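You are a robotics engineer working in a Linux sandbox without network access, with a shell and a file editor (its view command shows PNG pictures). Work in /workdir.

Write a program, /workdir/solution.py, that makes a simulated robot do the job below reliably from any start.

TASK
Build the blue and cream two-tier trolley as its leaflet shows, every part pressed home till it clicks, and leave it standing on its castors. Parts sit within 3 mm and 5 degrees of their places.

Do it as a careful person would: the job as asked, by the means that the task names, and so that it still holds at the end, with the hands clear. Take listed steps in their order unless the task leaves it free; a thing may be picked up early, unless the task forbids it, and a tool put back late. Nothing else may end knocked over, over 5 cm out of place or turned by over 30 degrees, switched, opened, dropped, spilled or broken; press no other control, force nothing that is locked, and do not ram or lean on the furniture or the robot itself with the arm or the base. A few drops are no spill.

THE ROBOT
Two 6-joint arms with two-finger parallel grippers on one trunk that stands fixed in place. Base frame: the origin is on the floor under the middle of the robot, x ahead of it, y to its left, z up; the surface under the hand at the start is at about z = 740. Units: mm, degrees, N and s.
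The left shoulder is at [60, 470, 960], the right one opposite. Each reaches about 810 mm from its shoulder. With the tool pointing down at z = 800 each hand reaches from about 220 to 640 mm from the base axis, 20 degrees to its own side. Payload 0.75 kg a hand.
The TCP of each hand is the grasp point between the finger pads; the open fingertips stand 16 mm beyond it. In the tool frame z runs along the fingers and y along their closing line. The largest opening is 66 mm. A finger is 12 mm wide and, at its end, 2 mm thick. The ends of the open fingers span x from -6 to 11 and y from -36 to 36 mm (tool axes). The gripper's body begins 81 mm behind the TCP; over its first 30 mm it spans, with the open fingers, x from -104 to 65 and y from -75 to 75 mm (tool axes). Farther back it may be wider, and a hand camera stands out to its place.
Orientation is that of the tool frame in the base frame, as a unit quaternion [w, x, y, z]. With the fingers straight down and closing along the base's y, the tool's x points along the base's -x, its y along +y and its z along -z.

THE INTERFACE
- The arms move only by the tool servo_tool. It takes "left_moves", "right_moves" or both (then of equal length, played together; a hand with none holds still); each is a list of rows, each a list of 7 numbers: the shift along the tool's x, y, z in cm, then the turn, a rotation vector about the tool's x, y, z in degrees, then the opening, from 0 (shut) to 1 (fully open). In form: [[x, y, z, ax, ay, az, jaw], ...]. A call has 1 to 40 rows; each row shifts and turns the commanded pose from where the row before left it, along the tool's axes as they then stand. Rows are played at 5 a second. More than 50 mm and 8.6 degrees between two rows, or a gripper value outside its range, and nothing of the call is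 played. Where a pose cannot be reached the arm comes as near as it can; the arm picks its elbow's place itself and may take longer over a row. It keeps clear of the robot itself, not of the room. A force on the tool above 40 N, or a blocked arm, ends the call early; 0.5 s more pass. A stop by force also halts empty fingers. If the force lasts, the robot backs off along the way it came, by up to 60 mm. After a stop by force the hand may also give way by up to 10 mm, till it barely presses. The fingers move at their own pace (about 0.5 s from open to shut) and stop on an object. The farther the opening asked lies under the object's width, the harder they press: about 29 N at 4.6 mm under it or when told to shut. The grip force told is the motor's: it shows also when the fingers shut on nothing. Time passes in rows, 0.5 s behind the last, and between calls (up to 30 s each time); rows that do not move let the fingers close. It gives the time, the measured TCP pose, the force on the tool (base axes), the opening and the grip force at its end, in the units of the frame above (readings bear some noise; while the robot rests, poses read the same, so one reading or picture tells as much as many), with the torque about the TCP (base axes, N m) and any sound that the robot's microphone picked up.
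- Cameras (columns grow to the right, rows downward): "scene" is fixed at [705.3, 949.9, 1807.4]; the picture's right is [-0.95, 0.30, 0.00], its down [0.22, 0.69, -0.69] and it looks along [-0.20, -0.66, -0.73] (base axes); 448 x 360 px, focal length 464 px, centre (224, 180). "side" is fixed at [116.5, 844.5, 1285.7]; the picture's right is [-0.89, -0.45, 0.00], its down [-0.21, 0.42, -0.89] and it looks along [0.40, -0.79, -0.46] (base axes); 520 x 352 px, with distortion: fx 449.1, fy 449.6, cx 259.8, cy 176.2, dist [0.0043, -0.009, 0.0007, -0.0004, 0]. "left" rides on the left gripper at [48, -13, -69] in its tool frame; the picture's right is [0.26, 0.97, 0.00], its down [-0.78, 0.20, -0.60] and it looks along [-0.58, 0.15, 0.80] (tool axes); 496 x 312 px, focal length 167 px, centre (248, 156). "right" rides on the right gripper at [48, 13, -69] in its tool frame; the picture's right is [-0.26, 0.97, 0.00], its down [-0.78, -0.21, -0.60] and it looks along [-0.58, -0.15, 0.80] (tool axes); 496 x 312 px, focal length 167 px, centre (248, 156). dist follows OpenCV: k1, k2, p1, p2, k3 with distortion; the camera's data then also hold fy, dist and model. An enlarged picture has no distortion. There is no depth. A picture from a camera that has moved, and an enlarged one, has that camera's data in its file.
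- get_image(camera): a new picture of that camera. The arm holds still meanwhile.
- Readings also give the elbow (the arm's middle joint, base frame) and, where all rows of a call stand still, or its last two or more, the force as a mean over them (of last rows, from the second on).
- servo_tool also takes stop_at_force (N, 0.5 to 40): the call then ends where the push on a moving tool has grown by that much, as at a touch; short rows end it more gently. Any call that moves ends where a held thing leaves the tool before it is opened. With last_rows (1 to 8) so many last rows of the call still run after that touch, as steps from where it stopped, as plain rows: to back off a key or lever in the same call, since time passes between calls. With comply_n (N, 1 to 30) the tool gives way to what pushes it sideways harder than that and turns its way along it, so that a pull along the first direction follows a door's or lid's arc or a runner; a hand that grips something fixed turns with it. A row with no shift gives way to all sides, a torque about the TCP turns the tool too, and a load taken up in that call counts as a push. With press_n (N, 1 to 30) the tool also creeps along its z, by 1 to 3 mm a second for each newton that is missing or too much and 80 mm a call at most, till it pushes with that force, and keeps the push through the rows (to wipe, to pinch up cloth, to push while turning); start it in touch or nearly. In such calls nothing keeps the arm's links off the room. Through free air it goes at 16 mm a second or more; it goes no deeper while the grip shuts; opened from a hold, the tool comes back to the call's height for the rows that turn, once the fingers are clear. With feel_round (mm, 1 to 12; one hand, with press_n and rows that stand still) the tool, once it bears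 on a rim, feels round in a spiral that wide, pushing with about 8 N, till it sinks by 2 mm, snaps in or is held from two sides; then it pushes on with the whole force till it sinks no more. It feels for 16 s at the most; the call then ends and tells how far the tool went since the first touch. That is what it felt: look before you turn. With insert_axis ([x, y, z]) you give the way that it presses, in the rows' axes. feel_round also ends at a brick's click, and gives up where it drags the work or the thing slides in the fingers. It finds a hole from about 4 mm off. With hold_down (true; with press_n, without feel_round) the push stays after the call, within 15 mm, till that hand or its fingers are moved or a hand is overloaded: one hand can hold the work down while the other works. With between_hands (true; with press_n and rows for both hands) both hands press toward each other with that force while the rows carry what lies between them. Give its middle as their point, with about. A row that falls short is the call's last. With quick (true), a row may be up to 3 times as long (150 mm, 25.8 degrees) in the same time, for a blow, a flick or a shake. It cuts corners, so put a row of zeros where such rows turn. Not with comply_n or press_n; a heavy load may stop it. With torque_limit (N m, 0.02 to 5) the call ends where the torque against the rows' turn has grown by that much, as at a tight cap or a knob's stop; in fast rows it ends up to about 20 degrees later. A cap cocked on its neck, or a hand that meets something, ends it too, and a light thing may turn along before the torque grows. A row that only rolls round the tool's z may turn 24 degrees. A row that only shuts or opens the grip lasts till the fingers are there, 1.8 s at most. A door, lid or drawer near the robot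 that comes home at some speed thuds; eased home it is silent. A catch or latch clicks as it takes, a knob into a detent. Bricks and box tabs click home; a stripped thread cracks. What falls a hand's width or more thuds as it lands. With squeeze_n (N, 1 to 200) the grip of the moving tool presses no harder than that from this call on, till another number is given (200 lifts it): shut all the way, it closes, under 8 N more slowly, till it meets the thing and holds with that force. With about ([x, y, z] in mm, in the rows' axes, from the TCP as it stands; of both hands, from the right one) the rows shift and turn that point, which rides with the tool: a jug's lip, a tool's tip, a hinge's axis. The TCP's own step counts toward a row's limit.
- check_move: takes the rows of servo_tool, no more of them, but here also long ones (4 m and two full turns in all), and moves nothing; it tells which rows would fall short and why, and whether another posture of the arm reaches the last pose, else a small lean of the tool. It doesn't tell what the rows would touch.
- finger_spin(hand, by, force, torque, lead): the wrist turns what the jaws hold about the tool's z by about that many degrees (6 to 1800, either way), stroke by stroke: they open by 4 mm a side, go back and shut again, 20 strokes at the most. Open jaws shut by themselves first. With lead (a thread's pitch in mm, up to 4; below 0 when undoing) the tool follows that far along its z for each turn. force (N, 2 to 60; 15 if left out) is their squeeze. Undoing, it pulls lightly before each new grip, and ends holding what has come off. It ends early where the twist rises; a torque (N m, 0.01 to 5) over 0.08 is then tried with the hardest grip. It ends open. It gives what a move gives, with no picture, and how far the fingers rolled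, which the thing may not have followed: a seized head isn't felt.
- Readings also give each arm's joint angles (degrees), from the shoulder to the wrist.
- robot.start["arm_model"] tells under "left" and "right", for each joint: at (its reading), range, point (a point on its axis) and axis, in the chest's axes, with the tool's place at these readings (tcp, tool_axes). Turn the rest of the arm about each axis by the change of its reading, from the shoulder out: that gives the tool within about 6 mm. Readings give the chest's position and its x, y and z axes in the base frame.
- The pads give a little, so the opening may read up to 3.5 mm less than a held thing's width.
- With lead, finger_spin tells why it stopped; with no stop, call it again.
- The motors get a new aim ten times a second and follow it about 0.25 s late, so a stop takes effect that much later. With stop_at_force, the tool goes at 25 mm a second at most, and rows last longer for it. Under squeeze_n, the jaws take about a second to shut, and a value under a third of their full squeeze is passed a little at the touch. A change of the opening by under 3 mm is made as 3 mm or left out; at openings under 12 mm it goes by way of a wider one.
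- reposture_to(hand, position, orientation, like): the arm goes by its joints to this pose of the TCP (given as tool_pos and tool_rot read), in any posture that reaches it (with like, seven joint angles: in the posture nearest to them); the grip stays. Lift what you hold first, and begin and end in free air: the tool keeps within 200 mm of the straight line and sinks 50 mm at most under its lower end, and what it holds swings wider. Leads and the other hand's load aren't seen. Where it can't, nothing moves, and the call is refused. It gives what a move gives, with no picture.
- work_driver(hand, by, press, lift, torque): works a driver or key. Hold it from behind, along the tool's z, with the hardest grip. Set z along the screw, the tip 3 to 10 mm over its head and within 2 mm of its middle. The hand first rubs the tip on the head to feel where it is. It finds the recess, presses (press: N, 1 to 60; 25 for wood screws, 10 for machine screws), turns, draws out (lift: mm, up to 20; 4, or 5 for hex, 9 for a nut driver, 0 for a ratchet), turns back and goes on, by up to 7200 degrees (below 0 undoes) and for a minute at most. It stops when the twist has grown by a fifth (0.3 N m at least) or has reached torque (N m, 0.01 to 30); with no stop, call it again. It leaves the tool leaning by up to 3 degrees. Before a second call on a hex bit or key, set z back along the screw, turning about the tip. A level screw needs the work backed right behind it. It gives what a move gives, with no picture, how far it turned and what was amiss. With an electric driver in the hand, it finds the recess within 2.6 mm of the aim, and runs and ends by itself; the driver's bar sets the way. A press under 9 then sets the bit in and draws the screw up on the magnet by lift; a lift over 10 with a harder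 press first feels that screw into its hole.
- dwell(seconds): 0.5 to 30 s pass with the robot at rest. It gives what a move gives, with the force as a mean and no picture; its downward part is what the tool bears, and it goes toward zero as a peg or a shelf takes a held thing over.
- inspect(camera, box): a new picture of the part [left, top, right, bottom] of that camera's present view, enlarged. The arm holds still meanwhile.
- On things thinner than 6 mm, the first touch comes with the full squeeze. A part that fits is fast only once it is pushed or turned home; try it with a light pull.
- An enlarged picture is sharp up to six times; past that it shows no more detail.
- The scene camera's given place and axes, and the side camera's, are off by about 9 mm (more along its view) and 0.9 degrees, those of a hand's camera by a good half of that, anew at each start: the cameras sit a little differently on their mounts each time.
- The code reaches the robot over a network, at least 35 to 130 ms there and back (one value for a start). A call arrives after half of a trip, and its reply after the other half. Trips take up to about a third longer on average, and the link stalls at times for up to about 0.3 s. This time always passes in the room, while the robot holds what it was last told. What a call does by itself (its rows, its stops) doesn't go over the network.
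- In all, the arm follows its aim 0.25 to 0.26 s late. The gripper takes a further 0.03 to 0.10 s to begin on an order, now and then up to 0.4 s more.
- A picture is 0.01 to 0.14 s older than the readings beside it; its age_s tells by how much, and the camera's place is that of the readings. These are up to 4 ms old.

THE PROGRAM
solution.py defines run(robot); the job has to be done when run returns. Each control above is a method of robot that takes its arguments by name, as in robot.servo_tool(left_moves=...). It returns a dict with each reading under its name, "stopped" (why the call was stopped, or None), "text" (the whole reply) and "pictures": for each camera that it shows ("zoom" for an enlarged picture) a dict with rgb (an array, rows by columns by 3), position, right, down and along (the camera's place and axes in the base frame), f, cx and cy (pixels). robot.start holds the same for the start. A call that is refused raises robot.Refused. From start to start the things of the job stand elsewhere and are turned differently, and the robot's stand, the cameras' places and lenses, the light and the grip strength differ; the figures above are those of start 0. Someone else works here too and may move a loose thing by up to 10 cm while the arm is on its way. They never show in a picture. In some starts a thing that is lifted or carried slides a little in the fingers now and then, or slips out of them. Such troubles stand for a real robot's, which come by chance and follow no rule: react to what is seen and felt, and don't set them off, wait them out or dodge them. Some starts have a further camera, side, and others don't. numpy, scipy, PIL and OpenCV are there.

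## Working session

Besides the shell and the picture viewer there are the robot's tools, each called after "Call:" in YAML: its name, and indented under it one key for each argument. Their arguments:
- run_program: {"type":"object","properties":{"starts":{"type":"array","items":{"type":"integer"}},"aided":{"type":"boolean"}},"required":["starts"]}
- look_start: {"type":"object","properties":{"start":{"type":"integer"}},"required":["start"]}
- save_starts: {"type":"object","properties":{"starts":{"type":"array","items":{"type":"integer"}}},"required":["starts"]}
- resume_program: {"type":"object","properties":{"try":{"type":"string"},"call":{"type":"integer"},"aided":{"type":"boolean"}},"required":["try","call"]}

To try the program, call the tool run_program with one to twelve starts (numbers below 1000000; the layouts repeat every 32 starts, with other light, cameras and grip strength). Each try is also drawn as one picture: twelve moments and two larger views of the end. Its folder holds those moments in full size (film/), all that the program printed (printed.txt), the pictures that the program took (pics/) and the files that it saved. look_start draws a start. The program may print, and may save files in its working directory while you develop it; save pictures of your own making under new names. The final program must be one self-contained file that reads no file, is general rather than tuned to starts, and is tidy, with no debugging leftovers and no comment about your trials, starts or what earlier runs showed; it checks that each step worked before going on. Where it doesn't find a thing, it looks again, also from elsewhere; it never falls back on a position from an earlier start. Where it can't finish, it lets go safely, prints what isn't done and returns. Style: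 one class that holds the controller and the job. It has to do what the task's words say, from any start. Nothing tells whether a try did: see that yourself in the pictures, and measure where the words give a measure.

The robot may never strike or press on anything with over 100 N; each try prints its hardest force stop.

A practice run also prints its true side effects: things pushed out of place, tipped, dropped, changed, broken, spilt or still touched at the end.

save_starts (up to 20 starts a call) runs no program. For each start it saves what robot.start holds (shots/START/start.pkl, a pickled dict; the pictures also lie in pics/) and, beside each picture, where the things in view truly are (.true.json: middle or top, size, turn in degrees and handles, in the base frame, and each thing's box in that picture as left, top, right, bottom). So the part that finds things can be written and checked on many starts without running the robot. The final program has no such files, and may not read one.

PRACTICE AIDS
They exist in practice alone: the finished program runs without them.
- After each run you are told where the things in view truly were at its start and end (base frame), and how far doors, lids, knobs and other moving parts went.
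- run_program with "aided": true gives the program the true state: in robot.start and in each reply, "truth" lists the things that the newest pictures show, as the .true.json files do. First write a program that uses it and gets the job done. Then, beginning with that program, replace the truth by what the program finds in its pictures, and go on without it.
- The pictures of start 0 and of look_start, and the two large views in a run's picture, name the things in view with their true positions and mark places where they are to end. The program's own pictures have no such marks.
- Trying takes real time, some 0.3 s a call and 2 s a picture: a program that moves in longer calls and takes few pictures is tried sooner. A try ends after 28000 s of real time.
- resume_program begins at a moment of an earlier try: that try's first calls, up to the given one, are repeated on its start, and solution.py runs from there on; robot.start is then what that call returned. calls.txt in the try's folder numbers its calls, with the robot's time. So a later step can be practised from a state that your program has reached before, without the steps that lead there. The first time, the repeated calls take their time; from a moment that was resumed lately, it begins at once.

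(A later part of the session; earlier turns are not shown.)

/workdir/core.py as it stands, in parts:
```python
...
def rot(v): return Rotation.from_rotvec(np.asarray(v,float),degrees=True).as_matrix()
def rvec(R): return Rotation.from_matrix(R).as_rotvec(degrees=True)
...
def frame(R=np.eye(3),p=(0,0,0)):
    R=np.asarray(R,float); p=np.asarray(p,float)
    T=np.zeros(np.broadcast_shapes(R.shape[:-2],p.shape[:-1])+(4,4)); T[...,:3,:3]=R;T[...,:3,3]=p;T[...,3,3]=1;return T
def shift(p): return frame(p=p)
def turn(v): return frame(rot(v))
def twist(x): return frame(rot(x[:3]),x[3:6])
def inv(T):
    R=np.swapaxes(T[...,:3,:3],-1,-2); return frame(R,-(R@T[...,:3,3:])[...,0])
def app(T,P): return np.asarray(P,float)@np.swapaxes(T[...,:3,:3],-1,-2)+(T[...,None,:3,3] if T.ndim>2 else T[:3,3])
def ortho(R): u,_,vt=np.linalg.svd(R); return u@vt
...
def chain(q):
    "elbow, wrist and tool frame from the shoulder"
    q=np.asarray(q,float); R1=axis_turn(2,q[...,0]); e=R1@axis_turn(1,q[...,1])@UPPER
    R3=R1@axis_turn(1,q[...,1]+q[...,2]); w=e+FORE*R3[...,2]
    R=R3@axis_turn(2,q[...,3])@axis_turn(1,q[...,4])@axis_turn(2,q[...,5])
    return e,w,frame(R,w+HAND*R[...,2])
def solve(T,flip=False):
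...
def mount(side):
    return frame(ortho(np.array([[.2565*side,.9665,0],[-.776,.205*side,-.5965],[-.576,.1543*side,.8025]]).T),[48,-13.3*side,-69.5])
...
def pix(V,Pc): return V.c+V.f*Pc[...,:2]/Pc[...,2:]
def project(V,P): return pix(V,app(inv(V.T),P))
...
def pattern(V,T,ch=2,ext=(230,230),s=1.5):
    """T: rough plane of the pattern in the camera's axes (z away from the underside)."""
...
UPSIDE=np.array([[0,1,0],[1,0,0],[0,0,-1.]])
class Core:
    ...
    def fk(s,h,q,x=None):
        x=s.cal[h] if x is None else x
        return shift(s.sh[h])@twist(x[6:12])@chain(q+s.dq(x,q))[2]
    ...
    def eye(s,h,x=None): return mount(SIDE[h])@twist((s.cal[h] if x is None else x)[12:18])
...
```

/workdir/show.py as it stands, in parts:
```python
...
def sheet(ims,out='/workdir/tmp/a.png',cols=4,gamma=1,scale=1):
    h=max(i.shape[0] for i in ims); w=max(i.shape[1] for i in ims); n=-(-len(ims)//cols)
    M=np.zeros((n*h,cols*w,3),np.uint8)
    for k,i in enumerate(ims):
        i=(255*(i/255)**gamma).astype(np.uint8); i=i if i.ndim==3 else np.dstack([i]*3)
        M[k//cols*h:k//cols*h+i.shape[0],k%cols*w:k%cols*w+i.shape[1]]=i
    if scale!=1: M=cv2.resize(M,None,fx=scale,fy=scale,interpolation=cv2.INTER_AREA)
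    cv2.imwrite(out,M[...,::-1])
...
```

View /workdir/tmp/a.png

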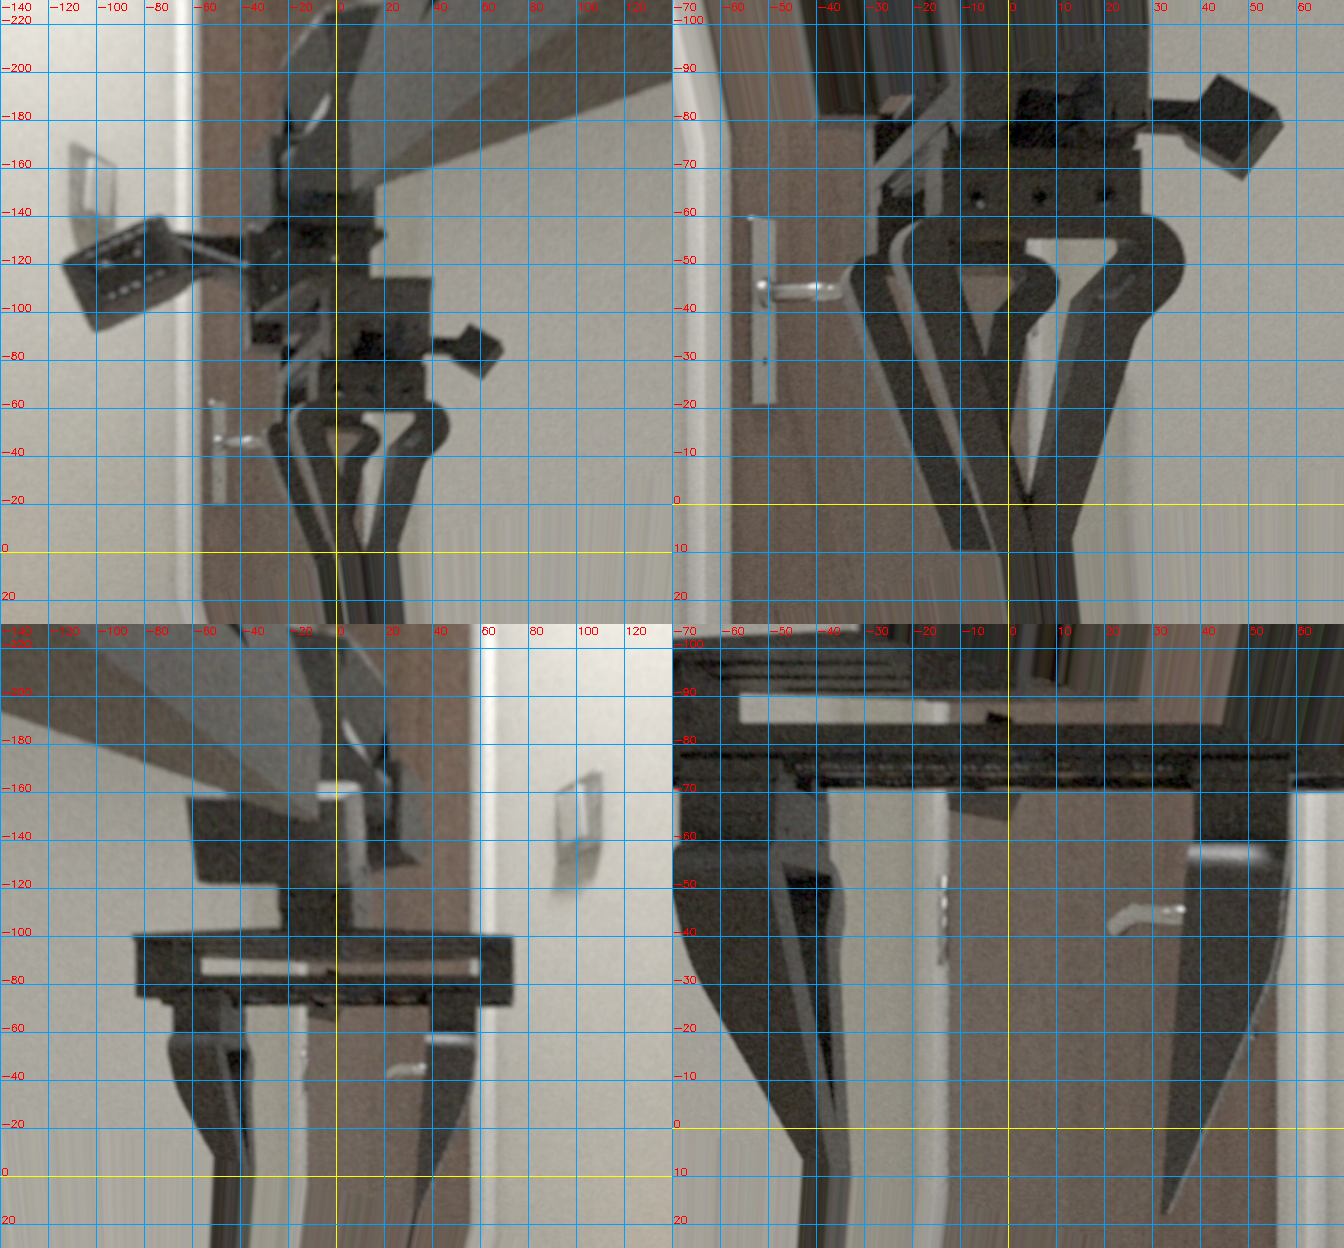

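View /workdir/tmp/b.png

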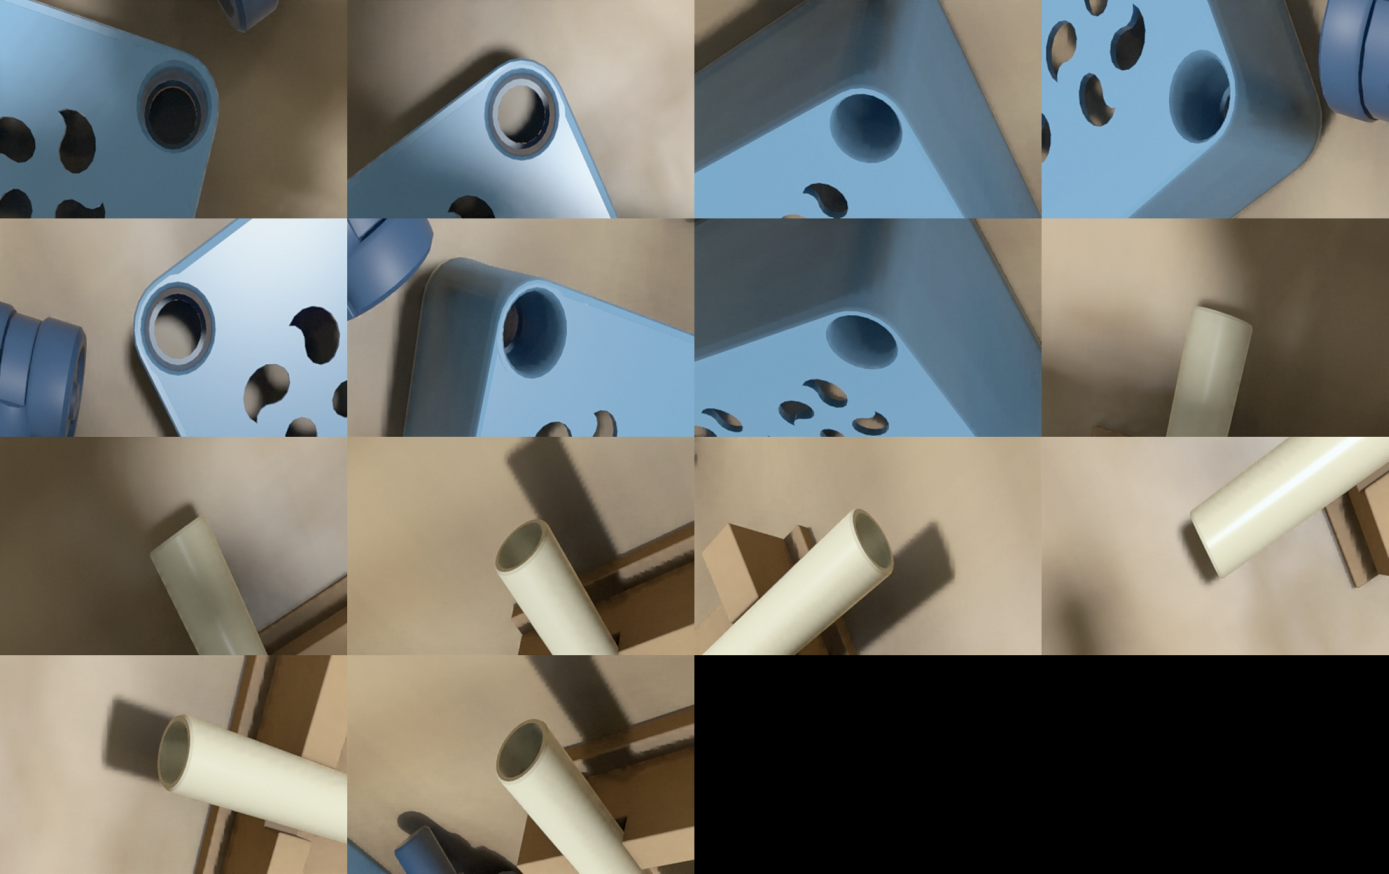

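```bash
cd /workdir; cat > sil.py <<'E'
from core import *
def ring(r,z,n=24,a0=0,a1=360):
    a=np.radians(np.linspace(a0,a1,n,endpoint=(a1-a0)<360)); return np.c_[r*np.cos(a),r*np.sin(a),np.full(n,z)]
def lathe(*prof,**kw): return np.vstack([ring(r,z,**kw) for r,z in prof])
def hull(uv): return cv2.convexHull(uv.astype(np.float32),returnPoints=False)[:,0]
def sdist(u,poly):
    e=np.roll(poly,-1,0)-poly; n=np.c_[e[:,1],-e[:,0]]/(np.linalg.norm(e,axis=1)[:,None]+1e-9)
    return (u@n.T-(poly*n).sum(1)).max(1)
def union(u,V,T,parts):
    M=inv(V.T)@T; out=[]
    for P in parts:
        uv=pix(V,app(M,P)); out.append(sdist(u,uv[hull(uv)]))
    return np.min(out,0)
def contour(F,m,step=3):
    cs,_=cv2.findContours(m.astype(np.uint8),cv2.RETR_EXTERNAL,cv2.CHAIN_APPROX_NONE); c=np.vstack(cs)[::step,0]
    H,W=m.shape; c=c[(c[:,0]>2)&(c[:,0]<W-3)&(c[:,1]>2)&(c[:,1]<H-3)]
    gx,gy=cv2.Sobel(F,-1,1,0)/8,cv2.Sobel(F,-1,0,1)/8; g=np.c_[gx[c[:,1],c[:,0]],gy[c[:,1],c[:,0]]]; n=np.linalg.norm(g,axis=1)+1e-9
    return c+.5-g/n[:,None]*np.clip(F[c[:,1],c[:,0]]/n,-1,1.5)[:,None]
def draw(V,T,parts,u=None,g=.7):
    im=(255*(V.rgb/255)**g).astype(np.uint8).copy()
    for P in parts:
        uv=project(V,app(T,P)); cv2.polylines(im,[np.round((uv[hull(uv)]-.5)*16).astype(np.int32)],True,(255,255,0),1,cv2.LINE_AA,4)
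    if u is not None:
        for a in u: im[int(a[1]),int(a[0])]=(255,0,0)
    return im
E
cat > tmp/fitparts.py <<'E'
import sys,pickle; sys.path.insert(0,'.')
from sil import *; from show import sheet
D=pickle.load(open('runs/006_start0/log.pkl','rb'))
def castor(p):
    rs,ch,z1,z2,rc,rn,ox,oz,rw,hw,cw,rh,hh,a0,a1=p
    W=frame(np.c_[X,Z,-Y],[ox,0,oz])
    return [lathe((rs-ch,0),(rs,ch*1.5),(rs,z1)),lathe((rc,z1),(rc,z2)),lathe((rn,z2),(rn,oz-4)),app(W,lathe((rw-cw,-hw),(rw,cw-hw),(rw,hw-cw),(rw-cw,hw),n=36)),app(W,lathe((rh,-hh),(rh,hh),n=14,a0=a0,a1=a1))]
def cap(p):
    rs,ch,z1,rh,z2,rt,z3=p
    return [lathe((rs-ch,0),(rs,1.5*ch),(rs,z1)),lathe((rh,z1),(rh,z2),(rt,z3))]
ims=[]
for tag,f,p0,T0 in(('castor',castor,[6.2,.8,13,15.5,8,7,8.3,36,16,12.5,1,18,12.5,-180,-40],frame(rot([0,0,45])@rot([0,59,0]),[361,133,744.5])),('cap',cap,[6.2,.8,8,9,18,7,22],frame(rot([0,0,47])@rot([0,90,0]),[366.5,9,749]))):
    Vs=[V for V in D['log'] if V.tag==tag]; U=[]
    for V in Vs:
        r=cv2.GaussianBlur(V.rgb.astype(np.float32),(0,0),.8); F=r[...,2]-.92*r[...,0]-2
        m=F>0; c=contour(F,m); U.append(c)
    if tag=='cap':
        T0=min((frame(rot([0,0,a])@rot([0,90,0]),[374,17,749])@shift([0,0,-11]) for a in range(0,360,15)),key=lambda T:sum(np.minimum(np.abs(union(u,V,T,f(p0))),15).sum() for u,V in zip(U,Vs)))
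    p0=np.array(p0,float); n=len(p0); x=np.zeros(6+n+2*len(Vs))
    def res(x):
        T=T0@twist(x[:6]); M=f(p0+x[6:6+n]); o=x[6+n:].reshape(-1,2)
        return np.r_[np.concatenate([union(u+d,V,T,M) for u,V,d in zip(Uk,Vs,o)]),x[6:6+n]*np.where(np.abs(p0)>38,.05,1),.5*o.ravel(),x[2]*(tag=='cap')]
    for tol in(20,8,3,2):
        T=T0@twist(x[:6]); Uk=[u[np.abs(union(u+d,V,T,f(p0+x[6:6+n])))<tol] for u,V,d in zip(U,Vs,x[6+n:].reshape(-1,2))]
        o=least_squares(res,x+1e-3,loss='soft_l1',f_scale=.7,max_nfev=15,diff_step=None); x=o.x
    T=T0@twist(x[:6]); print(tag,p0+x[6:6+n],T[:3,3],T[:3,2],np.std(o.fun),x[6+n:])
    ims+=[draw(V,T,f(p0+x[6:6+n]),u) for V,u in zip(Vs,Uk)]
sheet(ims,scale=.8)
E
time python3 tmp/fitparts.py
```

```text
castor [   5.6     1.22   15.11   18.02    7.43    6.56    8.24   36.8    13.12   11.58    1.45   15.72   10.33 -175.55   -8.3 ] [360.31 133.91 749.43] [0.61 0.61 0.5 ] 0.8790030671744253 [ 3.56  0.17  2.53 -1.85  3.26  6.75 -0.81  2.75 -2.74  0.69  5.5   3.31  0.76 26.42]
cap [ 5.81  1.16  8.99  8.82 17.49  6.61 21.34] [382.23  11.16 751.08] [-0.73  0.68 -0.01] 0.869727072624326 [-5.84 -5.34  1.32 -1.22  3.6  -4.35  8.71  1.61  8.49 18.68]
real	0m5.165s
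user	0m9.750s
sys	0m0.104s
```

View /workdir/tmp/a.png

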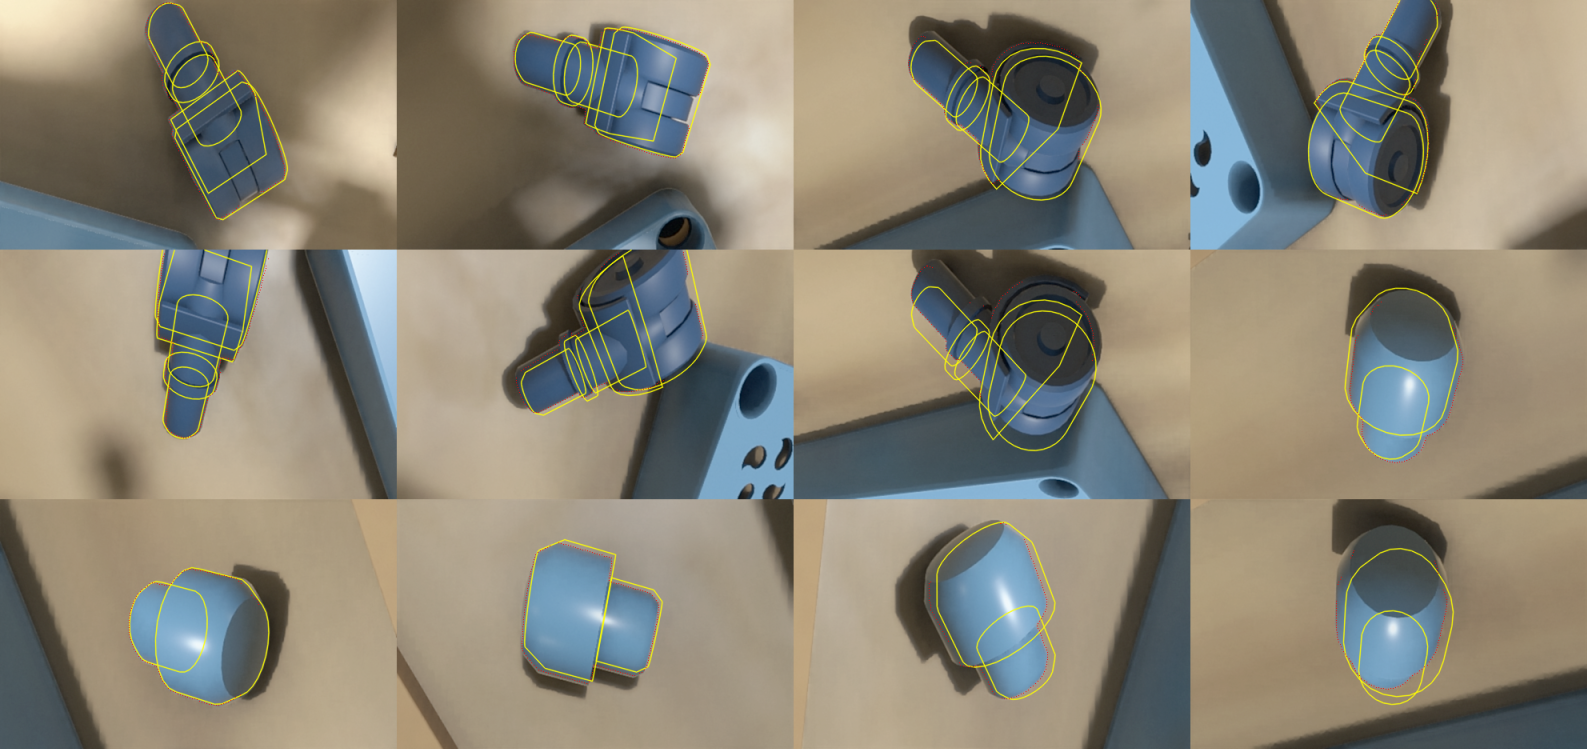

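```bash
cd /workdir; cat > tmp/v5.py <<'E'
import sys,pickle; sys.path.insert(0,'.')
from core import *
D=pickle.load(open('runs/006_start0/log.pkl','rb'))
print(D['cal']['left']); print(pickle.load(open('tmp/calx.pkl','rb'))['runs/005_start0','left'])
for V in D['log']:
    if V.tag in('castor','cap') or (V.tag=='cal' and V.cam=='left'): print(V.tag,V.q)
for m in D['moves'][24:38]: print(m['cmd'],m['q2']-m['cmd'],m['q2']-m['q1'])
D=pickle.load(open('runs/005_start0/log.pkl','rb'))
print(np.array([V.q for V in D['log'] if V.tag=='cal' and V.cam=='left'])[14:])
E
python3 tmp/v5.py
```

```text
[ -0.81   0.02   0.06   2.47  -2.92   2.76  -0.03   0.02  -0.03 -12.09  -0.06  -0.06   0.2    0.05   0.07  -0.39  -0.01  -3.11   0.03  -0.2   -0.07  -0.1    0.  ]
[ -0.74  -0.19   0.1    2.56  -3.04   2.79   0.06   0.2   -0.03 -12.5   -1.47   0.31   0.15   0.01   0.04  -0.23  -0.07  -2.97   0.01  -0.12  -0.01  -0.24   0.  ]
cal [-42.72  47.42  40.26  -0.21  92.85 -42.6 ]
cal [-55.04  46.41  41.85  16.52 108.24 -68.3 ]
cal [-61.22  39.2   70.95  37.2   67.76 -50.4 ]
cal [-39.74  -2.58 146.26  13.89 -18.87  -9.9 ]
cal [-35.2   32.13  77.91 -18.2   54.73  25.4 ]
cal [-36.87  49.11  44.97 -18.49 103.16  41.7 ]
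cal [-54.98  47.29  43.86  13.6  105.88  84.9 ]
cal [-44.91  54.52  40.08  -3.9  107.86  52.5 ]
cal [-39.15  41.9   42.68  -6.52  93.28  20.4 ]
cal [-47.32  39.41  68.29  10.59  60.39 -21.8 ]
castor [-36.66  37.45  75.3   -5.68  74.68 -39.1 ]
castor [-42.23  37.35  73.88  -2.41  71.66  -0.5 ]
castor [-40.66  10.4  129.97 -90.6    4.88  88.  ]
castor [ -32.98   11.84  135.8  -105.7     9.79   19.6 ]
castor [-49.7   31.23  85.49  -2.2   66.58  81.7 ]
castor [-61.83  25.36 103.5   37.09  47.21  -2.4 ]
castor [-39.7   12.23 143.97   5.   -28.1   -7.1 ]
cap [-54.88  24.65 107.16  33.8   14.18 -46.7 ]
cap [ -50.3    23.33  116.26   27.2     9.48 -127.6 ]
cap [-58.06  56.28  39.41  -2.38  87.63  73.5 ]
cap [-68.43  46.37  65.81  29.69  64.17   4.3 ]
cap [-56.67  23.97 122.69 -30.7  -20.21  16.2 ]
[-36.69  36.87  74.54  -5.78  74.4  -39.24] [0.04 0.58 0.76 0.1  0.28 0.14] [ 0.04  0.13 -0.16 -0.08  0.02  0.  ]
[-42.28  36.17  73.46  -2.35  71.47  -0.45] [ 0.05  1.18  0.42 -0.06  0.19 -0.05] [-0.04  0.02 -0.   -0.02 -0.31  0.3 ]
[-40.5    9.15 129.82 -90.61   5.06  88.16] [-0.15  1.24  0.15  0.01 -0.17 -0.16] [ 0.02 -0.01  0.03 -0.6  -0.01  0.3 ]
[ -32.93   11.52  135.79 -106.5     9.64   20.04] [-0.05  0.32  0.01  0.8   0.14 -0.44] [ 0.    0.02  0.01  0.1  -0.   -0.1 ]
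[-49.83  30.74  84.63  -2.35  66.7   82.  ] [ 0.13  0.49  0.86  0.15 -0.12 -0.3 ] [ 0.    0.03 -0.09  0.    0.1   0.1 ]
[-62.1   23.72 103.38  37.51  47.05  -2.98] [ 0.27  1.64  0.12 -0.42  0.16  0.58] [-0.01 -0.06  0.1   0.1  -0.02 -0.1 ]
[-39.62  11.18 143.99   4.24 -28.84  -6.33] [-0.08  1.05 -0.02  0.76  0.73 -0.77] [-0.   -0.06  0.07 -0.5   0.    0.2 ]
[-55.12  24.21 106.34  35.24  14.18 -48.26] [ 0.24  0.44  0.83 -1.44  0.    1.56] [ 0.    0.06 -0.15  0.    0.18 -0.1 ]
[ -50.15   21.77  116.09   27.98    9.63 -128.4 ] [-0.14  1.55  0.17 -0.78 -0.15  0.8 ] [ 0.08 -0.03  0.07 -0.2  -0.12  0.  ]
[-58.22  55.64  38.49  -2.56  87.62  73.62] [ 0.16  0.64  0.92  0.18  0.01 -0.12] [-0.06  0.04 -0.08  0.01  0.07  0.1 ]
[-68.7   44.21  65.73  30.2   64.01   3.57] [ 0.27  2.16  0.07 -0.52  0.16  0.73] [-0.01 -0.13  0.18  0.1  -0.05 -0.1 ]
[-56.64  22.4  122.56 -30.17 -20.45  15.94] [-0.03  1.57  0.14 -0.53  0.24  0.26] [-0.03 -0.07  0.09 -1.8  -0.19  1.3 ]
[-33.22  42.9   60.02  -5.24  83.14 -36.69] [-0.17  0.43  1.1  -0.15 -0.23  0.29] [ 0.01  0.05 -0.09  0.01  0.09  0.  ]
[-38.87  41.47  60.02  -2.36  79.41   2.96] [ 0.05  1.72  0.84 -0.15  0.15 -0.06] [ 0.   -0.04  0.02  0.   -0.06  0.1 ]
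[[-34.1   22.03  97.32 -39.9   38.2   12.8 ]
 [-43.66  21.47 108.41 -50.4   16.52   6.2 ]
 [-32.24   7.05 120.95 -48.92  32.2   21.  ]
 [-26.48  11.   116.58 -46.1   38.08  34.5 ]
 [-32.84  20.33 103.94 -53.72  39.37  21.8 ]
 [-28.41   9.17 110.19 -41.6   40.31  19.7 ]
 [-28.69  18.73 100.49 -49.4   53.02  34.4 ]
 [-27.71   9.3  114.41 -50.5   50.81  35.8 ]
 [-27.84   9.19 125.88 -65.31  34.48  37.7 ]
 [-25.76  16.8  105.28 -51.9   61.69  44.7 ]
 [-48.36  13.64 112.67 -24.1   23.27  -8.1 ]
 [-34.79  14.03 107.71 -50.    46.89  20.1 ]]
```

```bash
cd /workdir; cat > tmp/v6.py <<'E'
import sys,pickle,json,glob; sys.path.insert(0,'.')
from core import *
D=pickle.load(open('runs/006_start0/log.pkl','rb'))
F=sorted(glob.glob('runs/006_start0/pics/*.json'))[4:]
class R0: start={}
s=Core(R0); s.cal=D['cal']; W=frame(UPSIDE,[500,10,774])
for f,V in zip(F,D['log']):
    if V.cam=='left' and V.tag in('castor','cap','cal'):
        P=json.load(open(f)); T=shift(s.sh['left'])@chain(V.q)[2]@mount(1); R=ortho(np.c_[P['right'],P['down'],P['along']])
        e=''
        if V.tag=='cal':
            C=s.fk('left',V.q)@s.eye('left'); g=pattern(V,inv(C)@W); E=inv(C)@W@inv(g.T); e=(g.n,E[:3,3],rvec(E[:3,:3]))
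        print(V.tag,round(V.q[4]),T[:3,3]-P['position'],rvec(T[:3,:3].T@R),P['age_s'],e)
E
python3 tmp/v6.py
```

```text
cal 93 [-0.08  0.55 -0.41] [ 0.03 -0.03 -0.03] 0.031 (136, array([-0.1 ,  0.36,  0.04]), array([0.06, 0.02, 0.01]))
cal 108 [ 0.25 -0.09 -0.7 ] [ 0.01 -0.   -0.01] 0.026 (100, array([ 0.27, -0.01, -0.47]), array([-0.05, -0.01, -0.1 ]))
cal 68 [-0.33  0.11 -0.71] [ 0.01 -0.08  0.01] 0.026 (120, array([-0.21, -0.02,  0.24]), array([-0.04, -0.08,  0.03]))
cal -19 [-0.69  0.84 -0.48] [-0.02  0.01 -0.12] 0.046 (80, array([ 0.05,  0.09, -0.36]), array([-0.07,  0.15,  0.13]))
cal 55 [-0.64  0.73 -0.08] [-0.02 -0.09  0.03] 0.037 (127, array([-0.21, -0.46,  0.32]), array([0.01, 0.02, 0.06]))
cal 103 [-0.36  0.87  0.15] [ 0.02 -0.1  -0.05] 0.02 (118, array([-0.04, -0.31, -0.05]), array([ 0.08, -0.04, -0.04]))
cal 106 [-0.31  1.34 -0.16] [-0.11  0.    0.  ] 0.027 (125, array([ 0.03,  0.29, -0.05]), array([-0.03,  0.11, -0.01]))
cal 108 [-0.56  0.89 -0.09] [-0.04 -0.1  -0.05] 0.025 (95, array([-0.29, -0.44, -0.03]), array([-0.06,  0.  , -0.01]))
cal 93 [-0.56  0.74 -0.16] [-0.01 -0.07 -0.02] 0.023 (135, array([ 0.3 ,  0.58, -0.11]), array([ 0.08, -0.04, -0.02]))
cal 60 [-0.43 -0.14 -0.33] [ 0.01 -0.06 -0.02] 0.04 (114, array([ 0.28, -0.25,  0.49]), array([-0.01, -0.1 , -0.02]))
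castor 75 [-0.1   0.27 -0.41] [-0.05 -0.01 -0.04] 0.02 
castor 72 [-0.45 -0.1  -0.48] [-0.   -0.01 -0.11] 0.035 
castor 5 [-0.71  0.29 -0.23] [-0.02 -0.07 -0.01] 0.032 
castor 10 [0.26 0.56 0.23] [-0.04  0.02 -0.07] 0.025 
castor 67 [-0.24  1.21 -0.26] [-0.09 -0.05 -0.08] 0.02 
castor 47 [-0.79  1.19 -0.16] [-0.02 -0.04 -0.1 ] 0.023 
castor -28 [-0.49  0.32 -0.27] [-0.01 -0.08 -0.04] 0.024 
cap 14 [-0.63  0.4  -0.36] [-0.02 -0.07 -0.05] 0.044 
cap 9 [0.41 0.19 0.28] [-0.08 -0.02  0.05] 0.02 
cap 88 [-0.27  1.23  0.  ] [-0.1  -0.04 -0.05] 0.02 
cap 64 [-0.38  0.95 -0.7 ] [-0.06 -0.07 -0.09] 0.033 
cap -20 [-0.4   0.48 -0.39] [-0.02 -0.07 -0.07] 0.016 
```

```bash
cd /workdir; sed -i 's/\.5\*o\.ravel()/6*o.ravel()/; s/for tol in(20,8,3,2)/for tol in(30,20,12,8,4,2)/; s/max_nfev=15/max_nfev=25/; s/r\[...,2\]-.92\*r\[...,0\]-2/r[...,2]-.72*r[...,0]-2/' tmp/fitparts.py; python3 tmp/fitparts.py
cat > tmp/fitfing.py <<'E'
import sys,pickle; sys.path.insert(0,'.')
from sil import *; from show import sheet
CX=pickle.load(open('tmp/calx.pkl','rb')); Vs=[]; keys=list(CX)
for run in ('runs/005_start0','runs/005_start1','runs/005_start14'):
    L=pickle.load(open(run+'/log.pkl','rb'))['log']
    for h in HANDS:
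        cal=[V for V in L if V.cam==h and V.tag=='cal']
        M=Record(**vars(cal[0])); M.rgb=np.percentile([V.rgb for V in cal],70,axis=0).astype(np.uint8)
        for V in [M]+[V for V in L if V.cam==h and V.tag=='fing'][1:4]:
            V.k=keys.index((run,h)); g=cv2.GaussianBlur(V.rgb.astype(np.float32).max(2),(0,0),.6)
            lo=cv2.erode(g,np.ones((5,5))); hi=cv2.dilate(g,np.ones((5,5))); thr=np.clip((lo+hi)/2,50,130); F=(thr-g).astype(np.float32)
            V.u=contour(F,cv2.morphologyEx((F>0).astype(np.uint8),cv2.MORPH_OPEN,np.ones((2,2))),2); V.E=mount(SIDE[h])@twist(CX[run,h][12:18]); Vs.append(V)
def fingers(p,w):
    out=[]
    for sg,(x0,x1,y0,t,X0,X1,Y0,T0,T1) in zip((1,-1),p.reshape(2,-1)):
        out.append(np.array([[x0,y0,16],[x1,y0,16],[x0,y0+t,16],[x1,y0+t,16],[X0,Y0,-30],[X1,Y0,-30],[X0,Y0+T0,-30],[X1,Y0+T1,-30]])*[1,sg,1]+[0,sg*w/2,0])
    return out
p0=np.tile([-4,4,0,2,-18,20,2.7,20,20.],2)
def view(V,x):
    d=x[18:].reshape(-1,6)[V.k]; V.T=shift(d[3:])@turn(d[:3])@V.E; return V
def res(x):
    return np.r_[np.concatenate([union(V.k_u,view(V,x),np.eye(4),fingers(p0+x[:18],V.w))*167/V.f for V in Vs]),x[:18]*.1,(x[18:].reshape(-1,6)*[10,10,.3,3,3,.1]).ravel()]
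x=np.zeros(18+36)
for tol in(14,8,4,2,1):
    for V in Vs:
        view(V,x); F=fingers(p0+x[:18],V.w); k=np.abs(union(V.u,V,np.eye(4),F))*167/V.f<tol
        near=np.min([np.linalg.norm(V.u-project(V,f[:2].mean(0)),axis=1) for f in F],0)*167/V.f<55
        V.k_u=V.u[k&near]
    o=least_squares(res,x+1e-3,loss='soft_l1',f_scale=.3,max_nfev=15); x=o.x
print((p0+x[:18]).reshape(2,-1),np.std(o.fun)); print(x[18:].reshape(-1,6)); print([CX[k][15:18] for k in keys])
sheet([draw(view(V,x),np.eye(4),fingers(p0+x[:18],V.w),V.k_u) for V in Vs[:8]+Vs[16:20]],'tmp/b.png',scale=.8)
E
python3 tmp/fitfing.py
```

```text
castor [   6.03    1.11   15.13   18.13    7.7     6.9     7.54   36.08   14.93   11.77    0.87   13.11   15.47 -153.48  -44.21] [360.08 132.98 747.14] [0.61 0.61 0.5 ] 4.408392791894865 [-0.1  -0.86 -0.06 -0.11  1.18 -0.08  3.6   0.16  0.18 -6.11  0.1   4.3  -1.64 16.02]
cap [ 6.06  1.2   8.87  9.12 17.27  7.08 21.32] [381.82  10.78 749.9 ] [-0.73  0.68 -0.06] 5.412347299386801 [ -7.81 -15.73   8.04  -3.87   3.63  -0.16   0.06   0.03   6.81   9.01]
[[ -4.9    8.22  -2.3    0.   -18.98  15.65   3.66  19.99  19.03]
 [  6.21  10.12  -4.2    0.   -21.33  15.59   3.73  20.    20.18]] 2.109446132587159
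[[ -6.37  -0.01  -1.14  -1.23   1.42  -4.16]
 [  1.12  -0.01   0.4   -1.08  -2.06  -0.2 ]
 [ -0.01   0.5    6.82   1.51   0.73 -12.23]
 [  7.    -0.01   3.32   0.02  -0.67  -7.23]
 [ -0.05   0.02   4.56  -3.4    3.03   3.  ]
 [  1.18  -3.38   0.52   0.19  -2.11  -3.98]]
[array([-0.23, -0.07, -2.97]), array([1.65, 0.5 , 0.7 ]), array([2.33, 0.66, 1.39]), array([ -1.94,  -2.44, -10.15]), array([ 2.28, -5.36,  8.47]), array([-5.97, -1.95,  0.09])]
```

View /workdir/tmp/b.png

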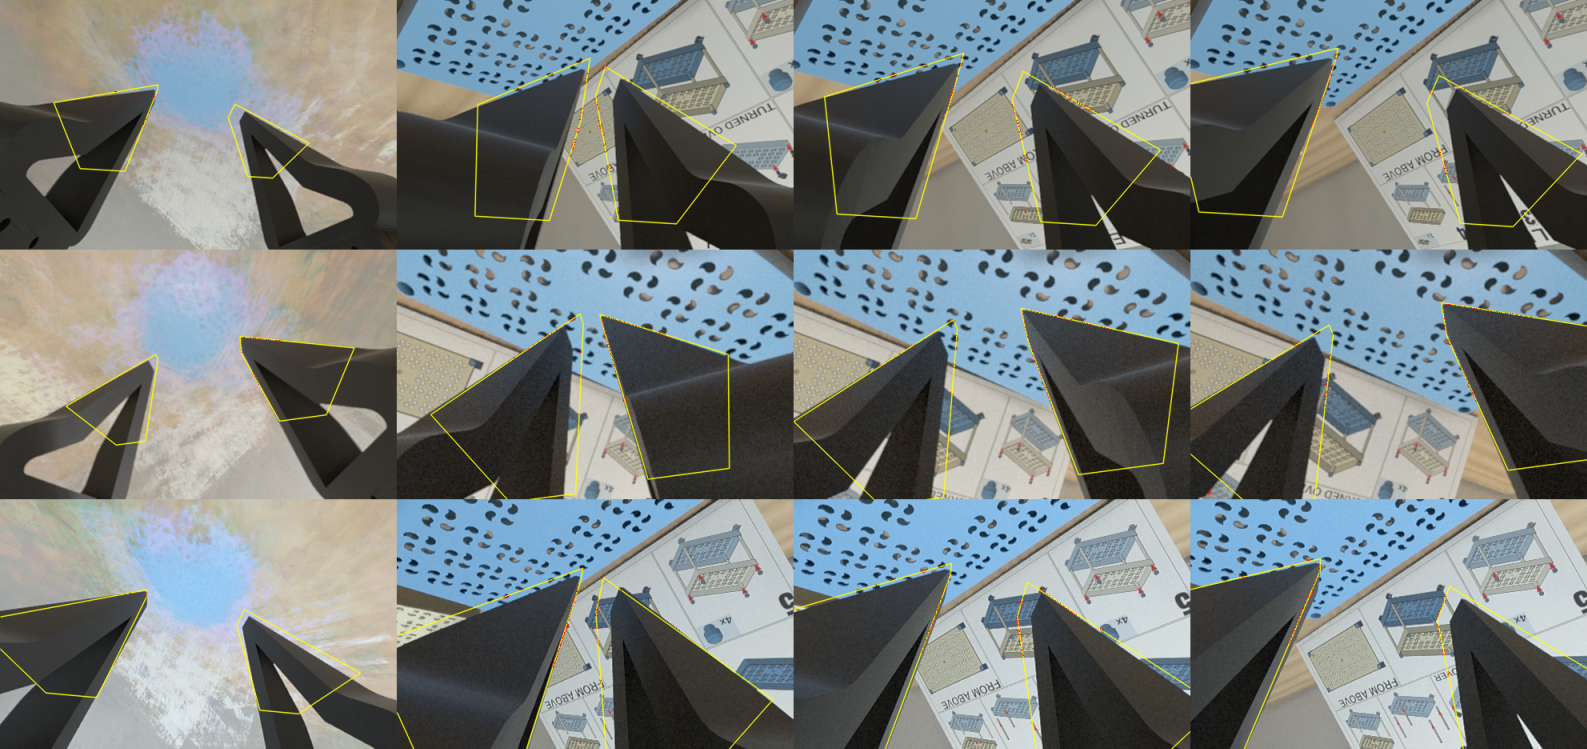

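```bash
cd /workdir; cat >> sil.py <<'E'
def sdist(u,poly):
    e=np.roll(poly,-1,0)-poly; L=np.hypot(*e.T); k=L>.05; n=np.c_[e[k,1],-e[k,0]]/L[k,None]
    return (u@n.T-(poly[k]*n).sum(1)).max(1)
def fit(res,x,w,scales,mean=0,h=.02):
    x=np.array(x,float); w=np.asarray(w,float)
    for c in scales:
        r=res(x); J=np.array([(res(x+d)-r)/h for d in h*np.eye(len(x))]).T; k=1/(1+(r/c)**2)**2
        x=x-np.linalg.solve((J.T*k)@J+np.diag(w**2+1e-3),(J.T*k)@r+w**2*(x-mean))
    return x
E
python3 - <<'E'
import re
s=open('tmp/fitfing.py').read()
a=s.index('def res(x)'); b=s.index('print((p0')
s=s[:a]+'''def res(x): return np.concatenate([union(V.k_u,view(V,x),np.eye(4),fingers(p0+x[:18],V.w))*167/V.f for V in Vs])
x=np.zeros(18+36); w=np.r_[[.3]*18,np.tile([30,30,5,5,5,2],6)]
for tol in(10,6,4,2,1):
    for V in Vs:
        view(V,x); F=fingers(p0+x[:18],V.w); k=np.abs(union(V.u,V,np.eye(4),F))*167/V.f<tol
        near=np.min([np.linalg.norm(V.u-project(V,f[:2].mean(0)),axis=1) for f in F],0)*167/V.f<50
        V.k_u=V.u[k&near]
    x=fit(res,x,w,[tol/2]*4)
o=Record(fun=res(x))
'''+s[b:]
open('tmp/fitfing.py','w').write(s)
s=open('tmp/fitparts.py').read()
a=s.index('        return np.r_[np.conc'); b=s.index('    T=T0@twist(x[:6]); print')
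s=s[:a]+'''        return np.concatenate([union(u+d,V,T,M) for u,V,d in zip(Uk,Vs,o)])
    for tol,ws,wo in((40,100,100),(20,100,3),(10,10,2),(5,5,2),(3,2,2),(2,2,2)):
        T=T0@twist(x[:6]); Uk=[u[np.abs(union(u+d,V,T,f(p0+x[6:6+n])))<tol] for u,V,d in zip(U,Vs,x[6+n:].reshape(-1,2))]
        x=fit(res,x,np.r_[[.1]*6,ws*np.where(np.abs(p0)>38,.05,1),[wo]*(2*len(Vs))],[tol/2]*4)
    o=Record(fun=res(x))
'''+s[b:]
s=s.replace('[6.2,.8,13,15.5,8,7,8.3,36,16,12.5,1,18,12.5,-180,-40]','[6.1,1,15,18,7.8,7,8,36,14,12,1,16,11.5,-175,-10]').replace('[6.2,.8,8,9,18,7,22]','[6.1,1,9,9,18,7,22]')
open('tmp/fitparts.py','w').write(s)
E
python3 tmp/fitfing.py; python3 tmp/fitparts.py; python3 -c "
import cv2,numpy as np; a=cv2.imread('tmp/a.png');b=cv2.imread('tmp/b.png'); cv2.imwrite('tmp/a.png',np.vstack([a,b[:500]]))"
```

```text
[[ -2.14   9.03   0.57  -0.86 -17.01  18.01   3.88  20.    17.57]
 [ -0.64   9.84  -1.25  -1.1  -16.96  15.6    2.3   20.    22.48]] 0.6118366802839948
[[-0.   -0.   -0.05  0.04  0.19 -0.14]
 [ 0.   -0.    0.04 -0.01 -0.43  0.35]
 [-0.    0.    0.26 -0.18 -0.07 -0.25]
 [-0.   -0.    0.07 -0.09 -0.34 -0.01]
 [-0.    0.   -0.29 -0.03  1.03 -1.04]
 [-0.   -0.    0.12  0.21 -0.41  0.32]]
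[array([-0.23, -0.07, -2.97]), array([1.65, 0.5 , 0.7 ]), array([2.33, 0.66, 1.39]), array([ -1.94,  -2.44, -10.15]), array([ 2.28, -5.36,  8.47]), array([-5.97, -1.95,  0.09])]
castor [   6.28    0.77   14.92   17.85    7.84    6.91    8.58   36.33   13.78   11.86    0.91   16.09   10.44 -177.27   -9.92] [360.56 133.46 747.  ] [0.6  0.61 0.52] 1.798629519771849 [-0.13 -0.57  0.22 -0.05  1.61  0.14  2.94  0.67 -0.57  0.45  1.87  2.13 -1.25  0.32]
cap [ 6.39  0.96  9.28  9.37 17.52  6.88 21.22] [382.14  11.09 750.29] [-0.73  0.68  0.01] 3.1448822790172546 [-1.33 -0.46  1.07 -0.36  0.18 -1.22  1.44  0.51  0.22 -0.13]
```

View /workdir/tmp/a.png

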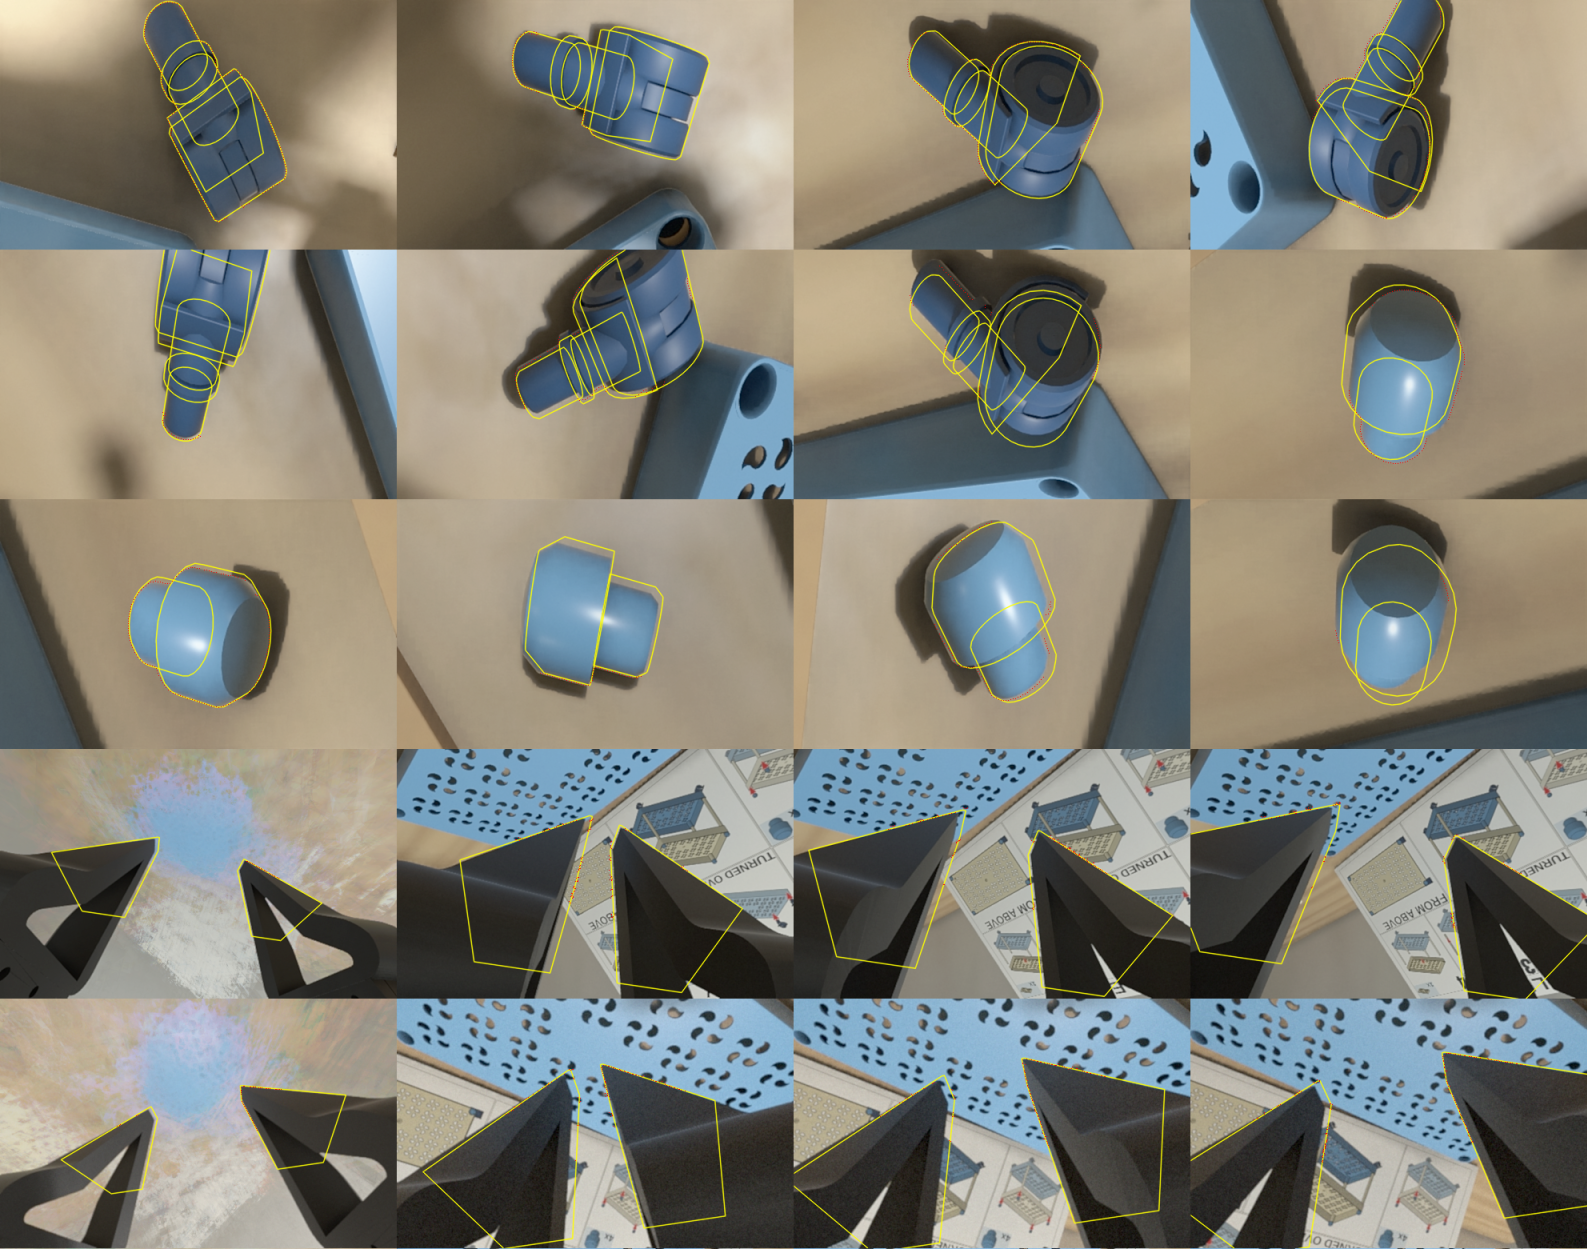

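```bash
cd /workdir; cat > tmp/v7.py <<'E'
import sys,pickle; sys.path.insert(0,'.')
from sil import *; from show import sheet
D=pickle.load(open('runs/006_start0/log.pkl','rb')); ims=[]
class R0: start={}
s=Core(R0); s.cal={'left':pickle.load(open('tmp/calx.pkl','rb'))['runs/005_start0','left']}
for V in D['log']:
    if V.tag=='hole':
        print(V.q,V.f,V.c); im=draw(V,shift([420,151,774]),[ring(6.6,0)])
        V.T=s.fk('left',V.q)@s.eye('left'); uv=project(V,ring(6.6,0)+[420,151,774]); cv2.polylines(im,[np.int32(uv)],True,(255,0,0)); ims.append(im)
sheet(ims,scale=.8)
E
python3 tmp/v7.py
```

```text
[-33.39  43.32  61.12  -5.39  82.91 -36.4 ] 1001.4 [254. 894.]
[-38.82  43.19  60.86  -2.51  79.57   2.9 ] 997.4 [245.  879.1]
[-35.29  12.69 121.86 -44.9   11.59  46.3 ] 1001.4 [254. 888.]
[-28.25  13.52 127.65 -62.21  13.51 -20.5 ] 997.4 [268.9 891. ]
[-45.5   34.8   75.71  -2.5   72.61  85.9 ] 997.4 [257. 897.]
[-56.55  26.63  97.45  33.6   48.42   6.6 ] 997.4 [245.  885.1]
[-33.4   12.71 136.88  18.9  -22.6  -16.4 ] 1001.4 [242. 894.]
```

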